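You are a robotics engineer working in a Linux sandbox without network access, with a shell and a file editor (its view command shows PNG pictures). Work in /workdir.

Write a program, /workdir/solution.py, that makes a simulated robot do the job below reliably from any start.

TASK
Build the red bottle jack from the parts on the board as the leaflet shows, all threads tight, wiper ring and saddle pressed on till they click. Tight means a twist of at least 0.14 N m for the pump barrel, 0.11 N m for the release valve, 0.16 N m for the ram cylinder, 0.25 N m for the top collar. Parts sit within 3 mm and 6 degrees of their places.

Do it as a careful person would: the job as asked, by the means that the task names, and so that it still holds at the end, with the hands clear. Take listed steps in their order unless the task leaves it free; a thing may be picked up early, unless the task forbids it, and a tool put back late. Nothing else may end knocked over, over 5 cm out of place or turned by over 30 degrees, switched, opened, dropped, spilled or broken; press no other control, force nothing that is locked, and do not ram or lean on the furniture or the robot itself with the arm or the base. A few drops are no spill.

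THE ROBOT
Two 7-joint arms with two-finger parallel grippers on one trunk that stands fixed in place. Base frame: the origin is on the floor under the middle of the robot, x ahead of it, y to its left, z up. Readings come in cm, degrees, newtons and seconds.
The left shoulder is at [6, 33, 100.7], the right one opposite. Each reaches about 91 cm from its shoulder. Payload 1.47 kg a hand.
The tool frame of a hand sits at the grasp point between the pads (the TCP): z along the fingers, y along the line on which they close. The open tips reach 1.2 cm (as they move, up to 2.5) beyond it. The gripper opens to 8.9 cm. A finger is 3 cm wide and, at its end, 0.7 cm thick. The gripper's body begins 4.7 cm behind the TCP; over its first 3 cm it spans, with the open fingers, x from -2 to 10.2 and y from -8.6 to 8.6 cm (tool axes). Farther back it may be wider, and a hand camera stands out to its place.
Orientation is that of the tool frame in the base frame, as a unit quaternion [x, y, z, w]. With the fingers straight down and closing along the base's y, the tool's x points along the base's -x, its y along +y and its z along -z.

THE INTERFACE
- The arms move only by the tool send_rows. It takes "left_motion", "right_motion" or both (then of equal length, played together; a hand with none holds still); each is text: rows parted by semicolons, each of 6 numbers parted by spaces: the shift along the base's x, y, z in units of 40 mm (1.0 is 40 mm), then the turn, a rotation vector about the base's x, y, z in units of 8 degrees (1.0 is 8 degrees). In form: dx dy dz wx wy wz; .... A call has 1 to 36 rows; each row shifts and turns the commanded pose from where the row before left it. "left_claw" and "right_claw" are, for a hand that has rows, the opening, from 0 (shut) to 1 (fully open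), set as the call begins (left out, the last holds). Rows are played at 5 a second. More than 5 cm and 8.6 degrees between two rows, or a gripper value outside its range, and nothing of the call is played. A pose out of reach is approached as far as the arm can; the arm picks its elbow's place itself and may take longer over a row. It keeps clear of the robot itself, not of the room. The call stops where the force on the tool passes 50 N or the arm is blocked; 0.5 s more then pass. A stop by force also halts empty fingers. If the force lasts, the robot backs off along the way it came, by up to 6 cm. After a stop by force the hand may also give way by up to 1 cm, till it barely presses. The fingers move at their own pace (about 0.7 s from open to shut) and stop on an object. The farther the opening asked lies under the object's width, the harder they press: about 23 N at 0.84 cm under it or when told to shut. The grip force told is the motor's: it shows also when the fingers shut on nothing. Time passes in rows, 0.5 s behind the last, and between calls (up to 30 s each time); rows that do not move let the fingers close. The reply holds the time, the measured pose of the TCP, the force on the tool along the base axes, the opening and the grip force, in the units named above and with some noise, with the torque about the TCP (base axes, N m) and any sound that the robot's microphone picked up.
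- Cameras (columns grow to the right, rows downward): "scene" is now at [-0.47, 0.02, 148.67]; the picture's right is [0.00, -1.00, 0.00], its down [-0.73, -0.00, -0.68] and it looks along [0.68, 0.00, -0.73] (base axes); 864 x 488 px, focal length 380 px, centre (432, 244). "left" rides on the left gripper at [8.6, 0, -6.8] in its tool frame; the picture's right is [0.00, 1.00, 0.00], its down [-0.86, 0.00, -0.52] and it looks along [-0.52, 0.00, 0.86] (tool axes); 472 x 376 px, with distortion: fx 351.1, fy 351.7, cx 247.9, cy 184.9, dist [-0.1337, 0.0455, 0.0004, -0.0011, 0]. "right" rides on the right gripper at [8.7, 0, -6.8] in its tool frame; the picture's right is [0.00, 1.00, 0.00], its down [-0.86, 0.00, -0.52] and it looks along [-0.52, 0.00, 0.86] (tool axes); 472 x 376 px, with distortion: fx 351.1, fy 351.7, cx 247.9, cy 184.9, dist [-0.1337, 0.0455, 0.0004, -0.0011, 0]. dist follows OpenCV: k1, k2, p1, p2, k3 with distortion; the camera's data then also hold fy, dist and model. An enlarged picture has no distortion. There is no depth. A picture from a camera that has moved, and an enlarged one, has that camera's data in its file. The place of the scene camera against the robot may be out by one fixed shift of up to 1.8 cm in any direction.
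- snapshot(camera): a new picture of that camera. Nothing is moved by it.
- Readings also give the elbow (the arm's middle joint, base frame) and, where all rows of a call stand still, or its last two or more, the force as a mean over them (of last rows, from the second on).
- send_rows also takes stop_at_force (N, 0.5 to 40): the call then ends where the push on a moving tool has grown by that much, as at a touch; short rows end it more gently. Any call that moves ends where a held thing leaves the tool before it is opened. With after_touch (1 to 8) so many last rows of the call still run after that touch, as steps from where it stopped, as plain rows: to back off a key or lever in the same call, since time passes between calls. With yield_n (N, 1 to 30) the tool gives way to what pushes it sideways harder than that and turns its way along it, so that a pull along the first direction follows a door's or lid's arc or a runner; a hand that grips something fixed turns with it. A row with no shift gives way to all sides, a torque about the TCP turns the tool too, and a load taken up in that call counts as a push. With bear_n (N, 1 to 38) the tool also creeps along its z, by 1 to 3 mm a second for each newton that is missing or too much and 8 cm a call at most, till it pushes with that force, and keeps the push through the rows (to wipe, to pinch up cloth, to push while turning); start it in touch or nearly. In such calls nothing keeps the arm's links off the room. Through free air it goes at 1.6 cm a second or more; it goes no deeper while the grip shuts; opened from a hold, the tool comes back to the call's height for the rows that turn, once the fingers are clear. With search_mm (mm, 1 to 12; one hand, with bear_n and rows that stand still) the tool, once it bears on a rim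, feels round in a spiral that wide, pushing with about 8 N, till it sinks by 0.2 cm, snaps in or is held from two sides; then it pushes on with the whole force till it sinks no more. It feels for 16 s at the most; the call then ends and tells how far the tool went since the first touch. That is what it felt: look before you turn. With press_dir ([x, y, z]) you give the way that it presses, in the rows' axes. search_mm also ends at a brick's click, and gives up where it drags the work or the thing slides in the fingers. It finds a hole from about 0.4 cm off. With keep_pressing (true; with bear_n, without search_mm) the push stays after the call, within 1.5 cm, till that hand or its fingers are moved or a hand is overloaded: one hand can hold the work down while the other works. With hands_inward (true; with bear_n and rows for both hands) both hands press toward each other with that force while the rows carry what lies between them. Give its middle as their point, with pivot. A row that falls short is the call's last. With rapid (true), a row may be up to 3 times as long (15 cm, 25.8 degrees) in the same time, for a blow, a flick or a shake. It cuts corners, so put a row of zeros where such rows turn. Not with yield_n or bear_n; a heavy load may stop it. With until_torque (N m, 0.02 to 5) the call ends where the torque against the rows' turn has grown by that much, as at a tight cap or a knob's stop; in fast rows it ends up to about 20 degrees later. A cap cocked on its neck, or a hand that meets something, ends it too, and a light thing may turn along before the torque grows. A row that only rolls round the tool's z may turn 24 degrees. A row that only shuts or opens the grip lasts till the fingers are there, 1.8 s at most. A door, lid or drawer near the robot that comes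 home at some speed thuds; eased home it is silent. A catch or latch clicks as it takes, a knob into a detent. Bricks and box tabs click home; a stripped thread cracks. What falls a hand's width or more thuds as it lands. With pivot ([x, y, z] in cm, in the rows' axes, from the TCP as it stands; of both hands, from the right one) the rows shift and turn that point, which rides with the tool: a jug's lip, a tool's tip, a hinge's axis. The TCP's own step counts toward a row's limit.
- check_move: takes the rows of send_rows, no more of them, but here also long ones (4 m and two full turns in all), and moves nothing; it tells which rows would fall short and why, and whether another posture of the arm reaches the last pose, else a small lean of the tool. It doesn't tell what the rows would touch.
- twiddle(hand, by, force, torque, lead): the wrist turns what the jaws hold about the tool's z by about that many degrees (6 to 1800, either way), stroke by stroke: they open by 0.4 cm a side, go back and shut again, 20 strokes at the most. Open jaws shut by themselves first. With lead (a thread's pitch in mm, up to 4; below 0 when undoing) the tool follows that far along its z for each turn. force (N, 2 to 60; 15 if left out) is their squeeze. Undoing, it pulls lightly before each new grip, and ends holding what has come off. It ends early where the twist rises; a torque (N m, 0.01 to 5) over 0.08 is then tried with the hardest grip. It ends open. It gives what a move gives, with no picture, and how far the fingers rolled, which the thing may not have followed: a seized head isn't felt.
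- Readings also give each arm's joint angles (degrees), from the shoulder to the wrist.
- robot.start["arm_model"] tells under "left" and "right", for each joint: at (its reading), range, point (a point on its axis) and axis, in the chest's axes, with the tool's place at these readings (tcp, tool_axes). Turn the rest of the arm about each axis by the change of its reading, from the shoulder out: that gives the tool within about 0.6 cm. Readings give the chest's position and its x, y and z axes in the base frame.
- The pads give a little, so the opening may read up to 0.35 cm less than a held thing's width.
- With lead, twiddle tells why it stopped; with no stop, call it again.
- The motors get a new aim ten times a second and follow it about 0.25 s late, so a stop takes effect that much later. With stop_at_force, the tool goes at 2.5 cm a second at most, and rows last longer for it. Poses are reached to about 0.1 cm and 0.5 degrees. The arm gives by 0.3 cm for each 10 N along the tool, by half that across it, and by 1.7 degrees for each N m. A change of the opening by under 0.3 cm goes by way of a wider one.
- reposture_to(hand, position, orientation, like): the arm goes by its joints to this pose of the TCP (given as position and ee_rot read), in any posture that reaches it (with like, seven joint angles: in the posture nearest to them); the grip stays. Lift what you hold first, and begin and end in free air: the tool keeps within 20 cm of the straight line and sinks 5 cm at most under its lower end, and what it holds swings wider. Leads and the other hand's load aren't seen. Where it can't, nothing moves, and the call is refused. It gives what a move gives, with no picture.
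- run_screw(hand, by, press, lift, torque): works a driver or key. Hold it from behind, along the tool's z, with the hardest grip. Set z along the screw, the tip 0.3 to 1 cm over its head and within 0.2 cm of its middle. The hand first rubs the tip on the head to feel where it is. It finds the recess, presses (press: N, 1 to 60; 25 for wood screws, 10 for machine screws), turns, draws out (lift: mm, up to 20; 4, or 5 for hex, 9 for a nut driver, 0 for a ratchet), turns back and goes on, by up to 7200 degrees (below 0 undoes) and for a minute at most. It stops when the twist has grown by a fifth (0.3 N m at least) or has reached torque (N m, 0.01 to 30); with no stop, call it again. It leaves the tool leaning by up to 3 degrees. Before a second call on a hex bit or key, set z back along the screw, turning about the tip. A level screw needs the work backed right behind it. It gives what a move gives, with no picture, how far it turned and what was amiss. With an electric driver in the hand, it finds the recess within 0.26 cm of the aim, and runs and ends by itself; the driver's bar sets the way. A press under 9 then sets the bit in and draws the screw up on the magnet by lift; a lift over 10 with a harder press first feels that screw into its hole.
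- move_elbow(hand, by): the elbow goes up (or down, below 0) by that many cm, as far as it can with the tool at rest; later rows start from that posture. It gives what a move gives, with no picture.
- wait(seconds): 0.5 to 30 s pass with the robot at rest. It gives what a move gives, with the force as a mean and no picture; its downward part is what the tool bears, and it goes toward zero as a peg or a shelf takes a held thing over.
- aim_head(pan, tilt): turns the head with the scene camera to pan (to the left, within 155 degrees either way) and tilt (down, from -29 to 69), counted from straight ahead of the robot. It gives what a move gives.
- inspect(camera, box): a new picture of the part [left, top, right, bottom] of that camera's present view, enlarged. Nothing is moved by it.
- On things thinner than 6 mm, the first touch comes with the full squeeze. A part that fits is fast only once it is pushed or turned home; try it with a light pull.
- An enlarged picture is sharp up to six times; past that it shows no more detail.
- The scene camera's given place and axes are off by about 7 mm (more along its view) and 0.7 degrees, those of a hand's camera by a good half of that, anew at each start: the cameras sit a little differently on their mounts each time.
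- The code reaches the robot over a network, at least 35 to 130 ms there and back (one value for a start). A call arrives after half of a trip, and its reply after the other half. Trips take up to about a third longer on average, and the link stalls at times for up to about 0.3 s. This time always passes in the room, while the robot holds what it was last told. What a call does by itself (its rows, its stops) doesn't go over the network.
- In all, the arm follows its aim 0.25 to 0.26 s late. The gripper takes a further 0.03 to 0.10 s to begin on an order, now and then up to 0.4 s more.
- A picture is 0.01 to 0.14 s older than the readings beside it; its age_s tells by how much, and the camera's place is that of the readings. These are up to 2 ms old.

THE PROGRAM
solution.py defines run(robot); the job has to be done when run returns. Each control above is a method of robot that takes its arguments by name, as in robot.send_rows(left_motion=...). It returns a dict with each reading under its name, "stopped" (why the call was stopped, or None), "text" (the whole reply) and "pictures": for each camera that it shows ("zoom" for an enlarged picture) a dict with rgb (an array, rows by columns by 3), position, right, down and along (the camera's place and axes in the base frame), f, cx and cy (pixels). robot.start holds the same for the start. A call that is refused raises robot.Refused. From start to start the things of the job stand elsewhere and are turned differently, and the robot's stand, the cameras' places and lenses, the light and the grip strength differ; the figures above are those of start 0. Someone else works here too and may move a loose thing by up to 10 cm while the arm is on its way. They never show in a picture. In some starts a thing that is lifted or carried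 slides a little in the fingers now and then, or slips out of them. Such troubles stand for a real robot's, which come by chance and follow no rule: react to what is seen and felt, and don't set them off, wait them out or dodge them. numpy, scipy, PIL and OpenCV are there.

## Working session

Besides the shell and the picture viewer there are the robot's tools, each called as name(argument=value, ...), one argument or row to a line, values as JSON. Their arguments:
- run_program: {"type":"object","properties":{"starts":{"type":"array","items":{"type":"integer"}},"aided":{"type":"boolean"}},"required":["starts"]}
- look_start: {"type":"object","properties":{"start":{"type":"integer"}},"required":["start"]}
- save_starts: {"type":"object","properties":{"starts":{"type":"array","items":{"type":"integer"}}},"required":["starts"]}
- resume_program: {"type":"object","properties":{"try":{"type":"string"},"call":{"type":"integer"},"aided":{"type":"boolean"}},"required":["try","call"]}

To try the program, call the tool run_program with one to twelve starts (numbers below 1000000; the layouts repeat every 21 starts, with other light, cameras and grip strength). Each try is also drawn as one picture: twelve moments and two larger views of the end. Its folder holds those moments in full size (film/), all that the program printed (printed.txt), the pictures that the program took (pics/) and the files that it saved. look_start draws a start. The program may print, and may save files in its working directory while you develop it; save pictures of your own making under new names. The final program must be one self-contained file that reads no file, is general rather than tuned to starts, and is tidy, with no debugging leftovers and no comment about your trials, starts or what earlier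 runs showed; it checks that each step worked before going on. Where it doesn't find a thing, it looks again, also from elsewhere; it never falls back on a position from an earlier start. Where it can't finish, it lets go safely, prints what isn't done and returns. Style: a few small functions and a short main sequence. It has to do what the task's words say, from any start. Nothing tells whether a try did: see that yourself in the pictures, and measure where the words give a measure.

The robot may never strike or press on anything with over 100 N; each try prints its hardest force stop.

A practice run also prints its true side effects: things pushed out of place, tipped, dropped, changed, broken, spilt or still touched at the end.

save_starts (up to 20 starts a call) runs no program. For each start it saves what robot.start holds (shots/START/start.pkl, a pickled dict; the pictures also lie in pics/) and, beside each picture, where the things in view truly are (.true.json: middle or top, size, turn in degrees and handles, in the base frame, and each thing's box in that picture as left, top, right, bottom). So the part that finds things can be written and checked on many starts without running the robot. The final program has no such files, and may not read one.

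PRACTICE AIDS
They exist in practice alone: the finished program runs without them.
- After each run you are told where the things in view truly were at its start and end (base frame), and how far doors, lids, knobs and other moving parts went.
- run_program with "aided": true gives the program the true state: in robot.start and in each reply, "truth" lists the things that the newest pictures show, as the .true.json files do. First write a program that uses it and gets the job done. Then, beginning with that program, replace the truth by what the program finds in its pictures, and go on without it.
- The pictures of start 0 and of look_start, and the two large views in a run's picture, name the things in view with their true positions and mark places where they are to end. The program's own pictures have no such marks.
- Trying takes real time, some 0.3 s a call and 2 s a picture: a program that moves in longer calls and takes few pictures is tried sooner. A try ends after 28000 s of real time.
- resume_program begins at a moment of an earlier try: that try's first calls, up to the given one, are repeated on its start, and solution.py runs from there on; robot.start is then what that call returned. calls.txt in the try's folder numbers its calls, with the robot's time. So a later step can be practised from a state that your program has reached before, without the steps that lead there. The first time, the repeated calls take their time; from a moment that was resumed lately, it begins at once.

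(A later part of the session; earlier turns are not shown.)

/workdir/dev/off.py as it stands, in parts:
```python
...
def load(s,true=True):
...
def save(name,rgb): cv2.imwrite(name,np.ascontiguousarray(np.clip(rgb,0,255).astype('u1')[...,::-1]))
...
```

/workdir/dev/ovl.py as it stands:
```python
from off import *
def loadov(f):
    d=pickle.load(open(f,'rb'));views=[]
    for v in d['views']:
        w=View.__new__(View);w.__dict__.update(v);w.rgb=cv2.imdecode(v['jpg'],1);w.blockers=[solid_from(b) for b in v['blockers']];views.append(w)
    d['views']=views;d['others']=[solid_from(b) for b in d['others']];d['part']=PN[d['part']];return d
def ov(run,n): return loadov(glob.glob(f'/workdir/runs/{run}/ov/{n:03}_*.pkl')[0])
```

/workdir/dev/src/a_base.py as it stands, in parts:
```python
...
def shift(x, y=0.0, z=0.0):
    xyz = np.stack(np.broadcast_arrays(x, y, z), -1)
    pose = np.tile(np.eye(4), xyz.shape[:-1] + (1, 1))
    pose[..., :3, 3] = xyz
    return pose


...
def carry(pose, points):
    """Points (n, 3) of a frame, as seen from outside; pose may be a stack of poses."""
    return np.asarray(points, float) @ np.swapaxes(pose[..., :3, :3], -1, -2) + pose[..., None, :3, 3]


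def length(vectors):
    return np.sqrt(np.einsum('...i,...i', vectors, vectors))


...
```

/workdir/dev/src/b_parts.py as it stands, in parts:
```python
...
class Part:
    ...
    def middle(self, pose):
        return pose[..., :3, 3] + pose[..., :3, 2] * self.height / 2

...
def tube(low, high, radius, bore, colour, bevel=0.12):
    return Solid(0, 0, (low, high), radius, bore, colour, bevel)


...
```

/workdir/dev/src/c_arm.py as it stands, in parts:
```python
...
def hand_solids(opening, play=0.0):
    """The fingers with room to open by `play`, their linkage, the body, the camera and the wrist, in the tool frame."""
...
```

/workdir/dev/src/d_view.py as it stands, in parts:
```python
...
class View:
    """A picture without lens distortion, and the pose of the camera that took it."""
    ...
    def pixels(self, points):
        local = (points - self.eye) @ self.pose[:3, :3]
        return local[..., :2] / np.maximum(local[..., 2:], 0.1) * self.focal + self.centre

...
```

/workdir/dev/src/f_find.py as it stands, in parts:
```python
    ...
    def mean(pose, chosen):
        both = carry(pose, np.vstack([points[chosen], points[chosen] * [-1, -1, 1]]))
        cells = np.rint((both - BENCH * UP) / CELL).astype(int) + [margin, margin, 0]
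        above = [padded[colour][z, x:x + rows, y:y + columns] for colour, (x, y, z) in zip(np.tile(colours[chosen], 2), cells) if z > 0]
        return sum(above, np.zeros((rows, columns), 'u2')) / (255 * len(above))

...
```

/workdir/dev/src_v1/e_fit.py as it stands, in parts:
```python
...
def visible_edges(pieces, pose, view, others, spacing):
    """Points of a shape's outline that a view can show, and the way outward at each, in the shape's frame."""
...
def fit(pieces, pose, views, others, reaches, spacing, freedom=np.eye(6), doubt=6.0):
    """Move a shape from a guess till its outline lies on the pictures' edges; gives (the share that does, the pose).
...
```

run_program(
  starts=[0],
  aided=true,
)

```text
start 0: the program ran to its end; ended at 44 s after 26 calls; force stops 0; side effects: none; picture: runs/017_start0/film.png
truly, at the start (base frame, cm): check valve middle [53.9, -9.4, 88.3], turned -122.0 degrees; pump plunger middle [42.0, -12.8, 88.7], turned -52.0 degrees; tank seal middle [49.0, 24.5, 88.9], turned -90.0 degrees; oil tank middle [57.1, 28.4, 92.2], turned 32.0 degrees; ram middle [58.0, -8.8, 94.5], turned -90.0 degrees; pump barrel middle [63.3, -8.2, 89.7], turned 168.0 degrees; release valve middle [48.5, 16.2, 89.4], turned -90.0 degrees; ram cylinder middle [53.8, 16.1, 93.0], turned -105.0 degrees; top collar middle [52.9, -23.5, 88.6], turned -178.0 degrees; wiper ring middle [47.7, 8.5, 89.0], turned -90.0 degrees; saddle middle [66.0, -13.2, 87.5], turned -94.0 degrees; vice jaw middle [40.7, -38.5, 93.0], slid to 0.0 (shut 0.0, open 8.0); jack board middle [53.5, 4.0, 87.7], turned -90.0 degrees; jack base middle [57.0, 4.0, 89.1], turned -90.0 degrees; vice screw bar middle [33.3, -38.5, 90.6], turned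 to 0.0 degrees (shut 0.0, open 200.0)
truly, at the end (base frame, cm): check valve middle [53.9, -9.4, 88.3], turned -122.0 degrees; pump plunger middle [42.0, -12.8, 88.7], turned -52.0 degrees; tank seal middle [49.0, 24.5, 88.9], turned -90.0 degrees; oil tank middle [57.1, 28.4, 92.2], turned 32.0 degrees; ram middle [58.0, -8.8, 94.5], turned -90.0 degrees; pump barrel middle [63.3, -8.2, 89.7], turned 168.0 degrees; release valve middle [48.5, 16.2, 89.4], turned -90.0 degrees; ram cylinder middle [53.8, 16.1, 93.0], turned -105.0 degrees; top collar middle [52.9, -23.5, 88.6], turned -178.0 degrees; wiper ring middle [47.7, 8.5, 89.0], turned -90.0 degrees; saddle middle [66.0, -13.2, 87.5], turned -94.0 degrees; vice jaw middle [40.7, -38.5, 93.0], slid to 0.0 (shut 0.0, open 8.0); jack board middle [53.5, 4.0, 87.7], turned -90.0 degrees; jack base middle [57.0, 4.0, 89.1], turned -90.0 degrees
truly, parts that move: vice jaw slides from 0 (shut) to 80 (open) mm: 0 at the start, 0 to 0 on the way, 0 at the end; vice screw bar turns from 0 (shut) to 200 (open) degrees: 0 at the start, 0 to 0 on the way, 0 at the end
```

```bash
cd /workdir/dev && cat > t.py <<'EOF'
from off import *
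M=pickle.load(open('data/m0.pkl','rb'));out=[]
for p,T,w in pickle.load(open('../runs/017_start0/hand.pkl','rb')):
    v=View('scene',p);v.pose=v.given@M['scene'];im=v.rgb.copy()
    P,_=visible_edges(hand_solids(w),T,v,[],.35)
    for u in v.pixels(carry(T,P)): cv2.circle(im,tuple(int(x) for x in u*8),6,(0,255,0),-1,cv2.LINE_AA,3)
    out.append(im)
save('/tmp/m.png',np.vstack([np.hstack(out[:3]),np.hstack(out[3:])]))
EOF
python t.py
```

```text
(no output)
```

View /tmp/m.png

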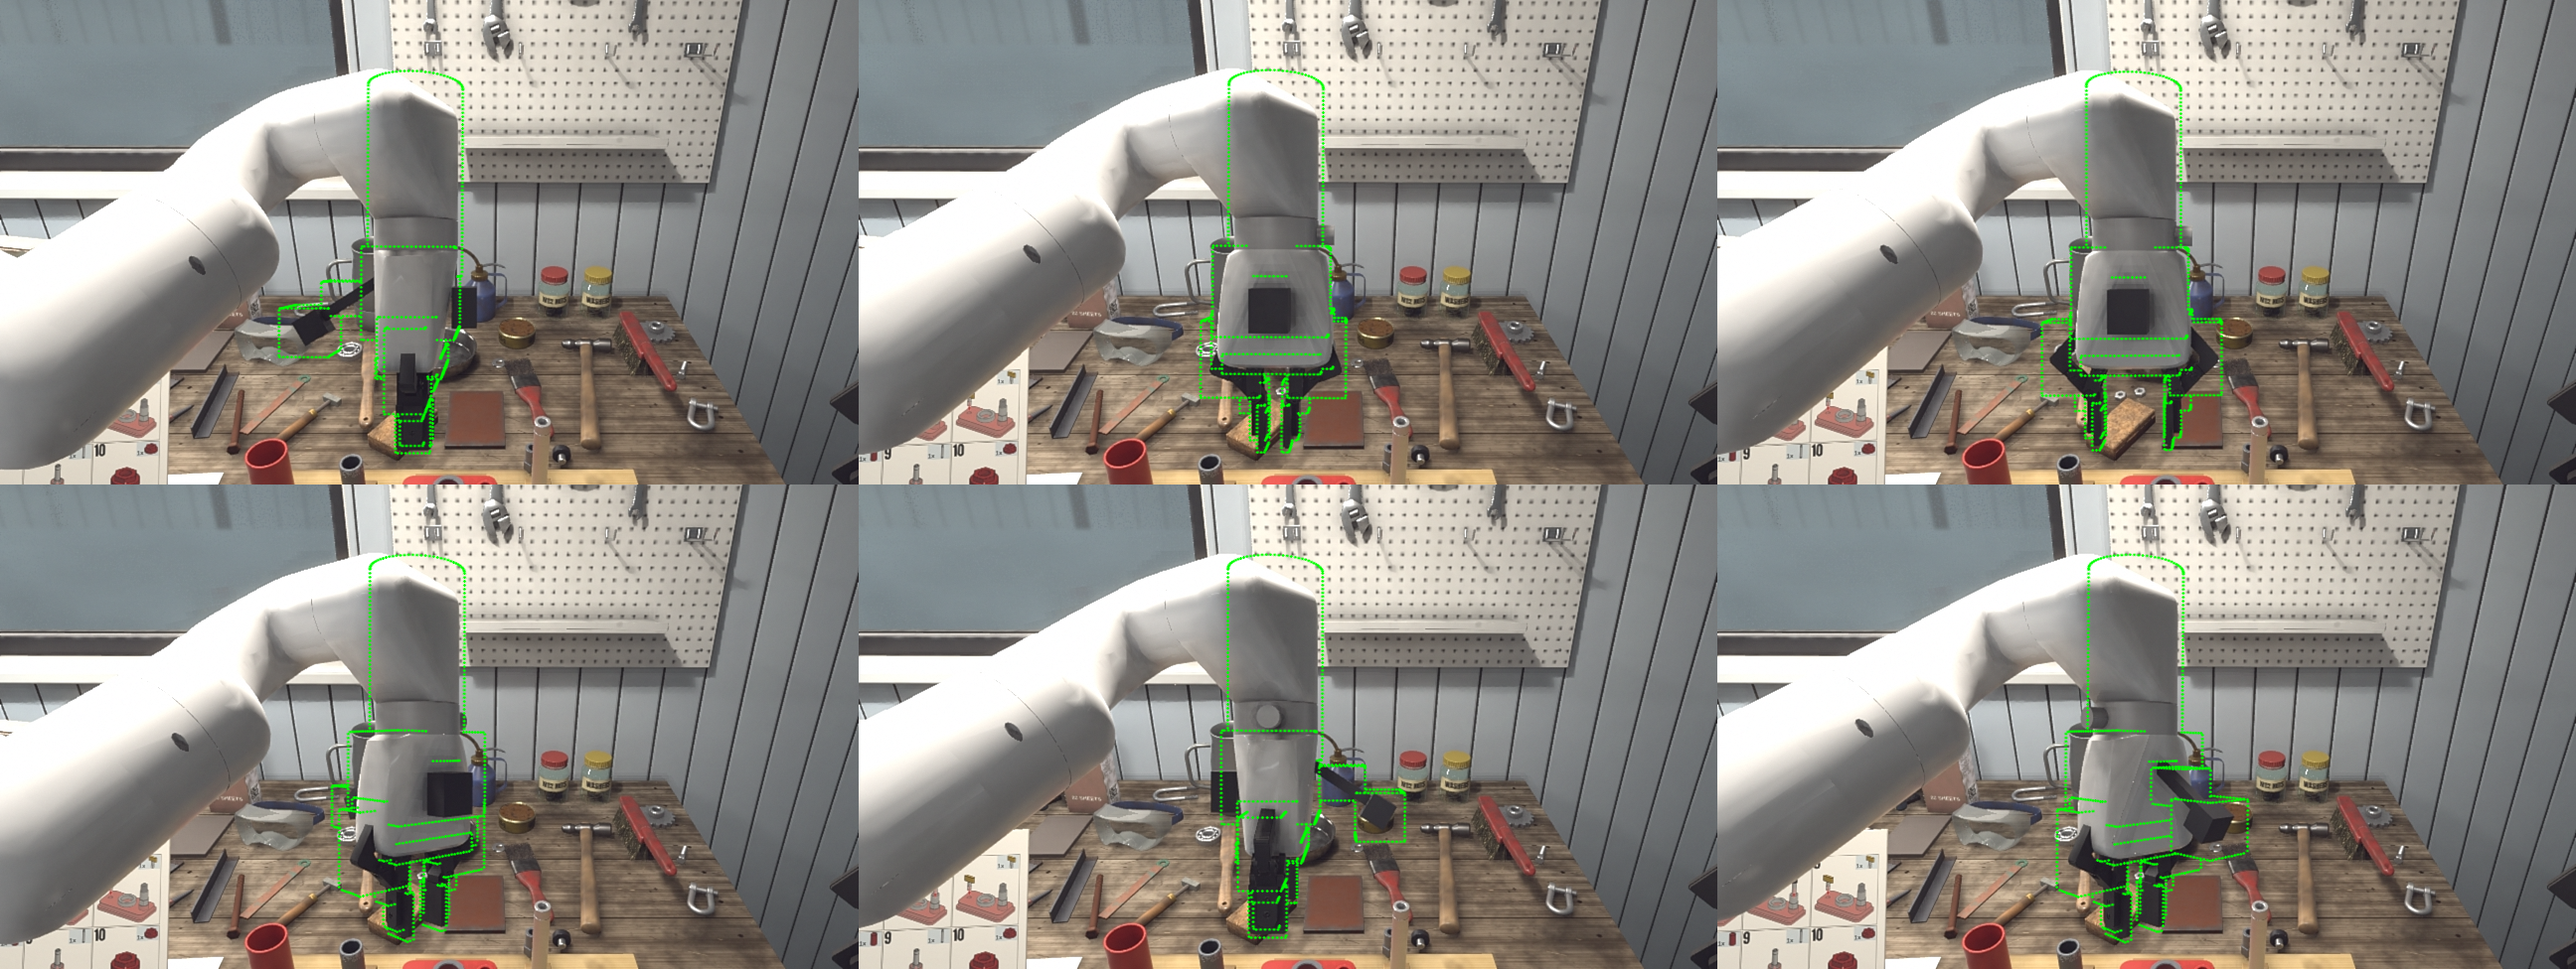

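```bash
cd /workdir/runs; cat 016_start8/trace.txt | grep -v "stroke.*False\|ROUTE -12\|still\|shut" | cut -c1-150 | sed -n '19,200p'; grep -h "examine\|still\|around" 016_*/trace.txt | awk '$4<0.95{print $2,$4}' | tr '\n' ' '
```

```text
 #14 take slr 0.61 0.8 [ 0.01 0.02 -0. ] tilt 0.0 ERR [-0.01 -0.03 -0.02] 0
 #15 held slr 0.48 0.5 [ 0. 0. -0.05] -4.52 tilt 0.26 ERR [0.03 0.04 0.02] 0
 entered False [ 0.08 -5.2 2.99] [-0.6 0.2 -0.8]
 lowered False [ 0.08 -5.2 2.99] [-0.6 0.2 -0.8] TRUE [ 0.1 -5.17 2.95] 0 14.0
 #16 seated slr 0.88 [0.07 0.06 0.07] [0.38 0.51 0.37 0.37] tilt 0.0 ERR [-0.03 0.03 0.02] 0
STATE 1 call 193 t 237.2 cpu 74s rss 445MB
pump barrel right pitch -90.0 6.32 False t 237.2 call 196
 #18 take slr 0.6 0.23 [ 0.03 -0.03 0. ] tilt 90.0 ERR [ 0.02 -0.08 0.08] 93
 #19 held slr 0.45 0.44 [-0.01 0. 0.02] 1.04 tilt 0.46 ERR [-0.03 0.06 0.09] 2
 put [0.05 0.04 0.32] [-0.3 -0.6 0.5] TRUE [-9.89 -9.98 0.25] 2 -113.0
 #21 examine slr 1.2 tilt 0.0 ERR [ 0.04 0.05 -0.05] 0
pump barrel right pitch 10.0 3.32 True t 289.7 call 233
 #22 take slr 0.65 0.51 [-0. -0.01 0. ] tilt 0.0 ERR [ 0.03 0.04 -0.05] 0
 ROUTE -20.97
 #23 held slr 0.65 0.67 [0.04 0. 0.05] -1.78 tilt 0.19 ERR [ 0.03 -0.03 0.03] 0
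 entered True [-0. -5.16 3.29] [-1.7 -1.7 -0.2]
 lowered False [-0. -5.16 3.29] [-1.7 -1.7 -0.2] TRUE [ 0. -5.17 3.35] 0 114.0
 stroke 135 1088.39 True [ 0.02 -5.24 2.72] 2.08 [ 1.2 1.2 -0.3] TRUE [ 0. -5.17 2.85] 0 121.0
 tighten [0.17 0.19 0.2 0.2 0.19 0.14 0.11 0.1 ] [-2.6 -1.8 0.2]
 stroke 135 1101.63 True [ 0.09 -5.24 2.58] 2.0 [ 1. 0.9 -0.2] TRUE [ 0. -5.17 2.85] 0 113.0
 tighten [0.24] [ 1. -0.5 2.8]
 ROUTE -13.08
 #24 seated slr 1.16 [-0.01 0.02 0.03] [0.72 0.73 0.72 0.71] tilt 0.0 ERR [-0.01 -0.01 -0.04] 0
STATE 2 call 427 t 525.5 cpu 96s rss 445MB
pump plunger right pitch -0.0 2.24 True t 525.5 call 430
 ROUTE -14.65
 #26 take slr 0.64 0.43 [0.05 0.04 0. ] tilt 0.0 ERR [0.04 0.01 0.02] 0
 #27 held slr 0.56 0.57 [ 0.02 -0. -0.02] -1.33 tilt 0.49 ERR [-0.02 -0.03 0.08] 0
 entered False [ 0.06 -5.2 6.99] [0.2 0. 0. ]
 lowered False [-0.02 -5.22 5.4 ] [1.8 0.8 0.1] TRUE [-0.1 -5.17 5.35] 0 49.0
 #28 seated slr 1.15 [-0.06 0. 0.02] [0.65 0.43 0.33 0.31] tilt 0.0 ERR [ 0.04 -0.03 -0.03] 0
STATE 3 call 468 t 571.7 cpu 99s rss 445MB
release valve left pitch -0.0 3.02 True t 571.7 call 471
 #30 take slr 0.62 0.68 [0.02 0.03 0. ] tilt 0.0 ERR [0.06 0.01 0.02] 0
 #31 held slr 0.65 0.65 [ 0.06 -0. 0.03] -0.4 tilt 0.16 ERR [-0. -0.07 -0.03] 0
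 entered False [0.01 5.2 1.55] [2.5 0. 1.1]
 lowered False [-0.01 5.23 1.26] [ 2.6 -0.3 1.1] TRUE [-0.01 5.23 1.3 ] 0 -94.0
 stroke 180 1066.46 True [0.02 5.21 0.7 ] 0.71 [ 1.3 -0.2 0.7] TRUE [-0.01 5.23 0.9 ] 0 -80.0
 tighten [0.11 0.12 0.16 0.16 0.14 0.68] [ 1.4 -2. 0.3]
 #32 seated slr 1.19 [ 0.1 -0.04 0.01] [0.69 0.69 0.69 0.68] tilt 0.0 ERR [ 0.01 -0.07 -0.05] 0
STATE 4 call 607 t 753.1 cpu 103s rss 445MB
ram cylinder left pitch -20.0 3.43 True t 753.1 call 610
 #34 take slr 0.72 0.29 [-0.01 0. 0. ] tilt 0.0 ERR [ 0.01 -0.03 -0. ] 0
 #35 held slr 0.66 0.67 [-0.04 -0. -0.14] 0.55 tilt 0.32 ERR [-0.09 -0.02 0.13] 0
 entered False [-0.03 -0.01 2.82] [-0.6 -0.9 -3.1]
 lowered False [-0.06 -0.02 2.63] [ 0.5 -3.1 -1.8] TRUE [-0. 0.03 2.55] 0 -154.0
 stroke 150 1071.34 True [ 0.05 -0.01 2.05] 2.87 [-0.2 0.6 0.9] TRUE [-0. 0.03 2.05] 0 -145.0
 tighten [0.21 0.27] [ 0.4 -1. -0.1]
 #36 seated slr 1.05 [ 0.04 -0.02 0.04] [0.74 0.73 0.73 0.72] tilt 0.0 ERR [ 0.05 -0.05 -0.01] 0
STATE 5 call 739 t 927.2 cpu 106s rss 445MB
tank seal right pitch -50.0 4.67 True t 927.2 call 742
 #38 take slr 0.68 0.4 [ 0.01 0. -0. ] tilt 0.0 ERR [-0.04 -0.03 0. ] 0
 #39 held slr 0.58 0.54 [-0.02 -0. -0.07] 8.51 tilt 0.27 ERR [-0.01 0.01 0.1 ] 0
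 entered False [ 0.01 -0.01 12.92] [-0.5 1.2 0.1]
 entered False [ 0.01 -0.05 2.72] [ 0.9 -0.4 1.5]
 lowered False [ 0.04 -0.04 2.69] [ 0.8 -0.4 0.3] TRUE [-0. 0.03 2.55] 0 -136.0
 #40 seated slr 1.14 [ 0. -0.06 -0.02] [0.68 0.7 0.59 0.5 ] tilt 0.0 ERR [ 0. -0.09 -0.07] 0
STATE 6 call 784 t 978.0 cpu 109s rss 445MB
oil tank left pitch -20.0 2.2 True t 978.0 call 787
 #42 take slr 0.77 0.54 [ 0.04 -0. 0. ] tilt 0.0 ERR [-0.03 -0.04 0.03] 0
 ROUTE -13.43
 #43 held slr 0.77 0.77 [ 0.01 -0. 0.01] 0.12 tilt 0.14 ERR [-0.07 -0.04 -0.04] 0
 entered False [ 0.09 0.15 12.83] [ 0.3 0.8 -2.9]
 entered False [-0.01 0.08 2.75] [ 2.2 0.2 -4.4]
 lowered False [ 0. -0. 2.68] [ 2.4 1. -1.2] TRUE [-0. 0.03 2.65] 1 -98.0
 #44 seated slr 1.26 [ 0.01 -0.03 0.08] [0.76 0.76 0.76 0.75] tilt 0.0 ERR [ 0.01 -0.06 0.03] 0
STATE 7 call 834 t 1037.5 cpu 112s rss 445MB
ram right pitch -10.0 2.24 True t 1037.5 call 837
 #46 take slr 0.65 0.21 [ 0.07 -0.02 0. ] tilt 0.0 ERR [ 0.05 -0.04 -0.08] 0
 #47 held slr 0.54 0.55 [ 0.02 0. -0.13] 0.33 tilt 0.23 ERR [0.03 0.07 0.01] 0
 entered False [ 0.01 0.01 12.67] [ 1. -0.7 -3. ]
 lowered False [0.04 0.06 3. ] [ 2.5 -0.3 -3. ] TRUE [-0. -0.07 2.95] 0 -60.0
 #48 seated slr 1.08 [ 0.07 -0.05 -0.02] [0.69 0.69 0.45 0.45] tilt 0.0 ERR [-0.03 0.02 -0.07] 0
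STATE 8 call 878 t 1088.4 cpu 115s rss 445MB
top collar right pitch -0.0 3.8 True t 1088.4 call 881
 #50 take slr 0.63 0.91 [0.04 0.02 0. ] tilt 0.0 ERR [ 0.02 -0.04 -0.02] 0
 #51 held slr 0.64 0.64 [ 0.04 -0. -0.06] 0.17 tilt 0.23 ERR [0.06 0.05 0.03] 1
 entered False [-0.04 -0.06 15.67] [ 0.4 -0.5 -2.4]
 entered False [ 0.04 0.08 14.79] [ 0.4 -0.7 -1.9]
 lowered False [ 0.02 0.04 12.87] [1.3 1. 1.3] TRUE [-0. 0.03 12.8 ] 0 -45.0
 stroke 210 1463.15 True [ 0.03 0. 11.98] 5.53 [-0.1 -1.6 0.2] TRUE [-0. 0.03 12.2 ] 0 -63.0
 tighten [0.29 0.34] [-0.2 0.1 0.4]
 #52 seated slr 1.2 [ 0.01 -0.03 0.05] [0.7 0.69 0.69 0.66] tilt 0.0 ERR [ 0.01 -0.06 0.03] 0
STATE 9 call 996 t 1270.8 cpu 118s rss 445MB
wiper ring right pitch -0.0 4.28 True t 1270.8 call 999
 ROUTE -108.52
 #54 take slr 0.65 0.98 [ 0.04 0.02 -0. ] tilt 0.0 ERR [ 0.05 -0.02 0.05] 0
 #55 held slr 0.63 0.64 [ 0.04 -0. -0.06] -0.78 tilt 0.26 ERR [-0.03 0.02 0.08] 0
 entered False [-0.04 -0.02 15.72] [ 0.7 0.8 -0.4]
 SOUND 1029 ['heard: snap']
 lowered False [ 0.04 -0. 14.82] [-1.8 -0.1 3.4] TRUE [-0. 0.03 14.8 ] 0 -110.0
 #56 seated slr 1.16 [-0.01 -0.05 0.05] [0.66 0.66 0.65 0.31] tilt 0.0 ERR [-0.01 -0.08 -0.07] 0
STATE 10 call 1039 t 1314.5 cpu 120s rss 445MB
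saddle right pitch -10.0 2.86 True t 1314.5 call 1042
 #58 take slr 0.57 0.31 [-0.01 0.02 0. ] tilt 0.0 ERR [-0.02 -0.03 0.01] 0
 #59 held slr 0.59 0.59 [ 0.08 0. -0.13] 2.2 tilt 0.06 ERR [0.03 0.02 0.07] 2
 entered False [ 0.06 -0.02 15.65] [-0.1 0.5 -0.4]
 SOUND 1070 ['heard: snap']
 lowered False [-0.06 -0.04 15.17] [-0.4 -2.1 3.5] TRUE [-0. -0.07 15.1 ] 1 -126.0
 #60 seated slr 1.11 [ 0.05 -0.03 -0. ] [0.67 0.66 0.65 0.4 ] tilt 0.0 ERR [-0.05 -0.06 -0.1 ] 0
END 1355.3 11 cpu 123s rss 445MB
examine 0.87 examine 0.72 around 0.8 examine 0.85 examine 0.57 around 0.48 examine 0.8 examine 0.94 still 0.77 still 0.76 still 0.78 examine 0.82 examine 0.91 examine 0.9 still 0.42 examine 0.42 around 0.59 still 0.47 examine 0.4 around 0.6 still 0.38 examine 0.38 around 0.57 still 0.42 examine 0.39 around 0.61 still 0.42 examine 0.42 around 0.59 still 0.41 examine 0.42 around 0.61 still 0.44 examine 0.45 around 0.58 still 0.48 examine 0.48 around 0.57 examine 0.83 examine 0.93 examine 0.89 examine 0.93 still 0.85 still 0.93 
```

```bash
cd /workdir/dev && cat > t.py <<'EOF'
from ovl import *
F=[f for f in sorted(glob.glob('../runs/016_*/ov/*.pkl')) if pickle.load(open(f,'rb'))['part']=='check valve']
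D=[(f,loadov(f)) for f in F]
D=[(f,d) for f,d in D if d['truth'] and length(d['part'].middle(d['pose'])-d['truth'][0])<.5 and 'seated' not in f]
print(len(D))
def model(a,b,r,R,bev): return [tube(0,1.8,R,0,'yellow',bev),tube(a,b,r,0,'yellow',0),tube(1.8-b,1.8-a,r,0,'yellow',0)]
def ev(P,show=False):
    S=[]
    for f,d in D[::1 if show else 3]:
        p=d['part'];g=shift(*d['truth'][0]-p.middle(d['pose']))@d['pose']
        s,q=fit(P,g,d['views'],d['others'],(.2,.15,.1,.1,.07),p.spacing);S.append(s)
    return np.mean(S)
print('plain',ev(model(.3,.42,.76,.73,.2)[:1]))
for a,b,r,R,bev in[(.3,.42,.76,.73,.2),(.34,.46,.76,.73,.2),(.38,.5,.76,.73,.2),(.26,.38,.76,.73,.2),(.34,.46,.78,.75,.2),(.34,.46,.78,.75,.26),(.34,.46,.76,.75,.26),(.34,.46,.76,.75,.32),(.32,.48,.76,.75,.26)]: print(a,b,r,R,bev,round(ev(model(a,b,r,R,bev)),3))
EOF
OMP_NUM_THREADS=1 python t.py
```

```text
33
plain 0.5238108543519697
0.3 0.42 0.76 0.73 0.2 0.602
0.34 0.46 0.76 0.73 0.2 0.582
0.38 0.5 0.76 0.73 0.2 0.561
0.26 0.38 0.76 0.73 0.2 0.613
0.34 0.46 0.78 0.75 0.2 0.578
0.34 0.46 0.78 0.75 0.26 0.573
0.34 0.46 0.76 0.75 0.26 0.588
0.34 0.46 0.76 0.75 0.32 0.583
0.32 0.48 0.76 0.75 0.26 0.576
```

```bash
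cd /workdir/dev && python - <<'EOF'
s=open('t.py').read().split("print('plain'")[0]
s+='''for a,b,r,R,bev in[(.22,.34,.76,.73,.2),(.24,.38,.76,.73,.2),(.26,.38,.75,.74,.2),(.26,.38,.75,.74,.26),(.26,.38,.76,.75,.26),(.26,.38,.74,.73,.26),(.27,.41,.75,.74,.24),(.26,.38,.75,.74,.16),(.28,.38,.75,.74,.2)]: print(a,b,r,R,bev,round(ev(model(a,b,r,R,bev)),3))
'''
open('t.py','w').write(s)
EOF
OMP_NUM_THREADS=1 python t.py
```

```text
33
0.22 0.34 0.76 0.73 0.2 0.609
0.24 0.38 0.76 0.73 0.2 0.619
0.26 0.38 0.75 0.74 0.2 0.621
0.26 0.38 0.75 0.74 0.26 0.611
0.26 0.38 0.76 0.75 0.26 0.615
0.26 0.38 0.74 0.73 0.26 0.614
0.27 0.41 0.75 0.74 0.24 0.612
0.26 0.38 0.75 0.74 0.16 0.622
0.28 0.38 0.75 0.74 0.2 0.622
```

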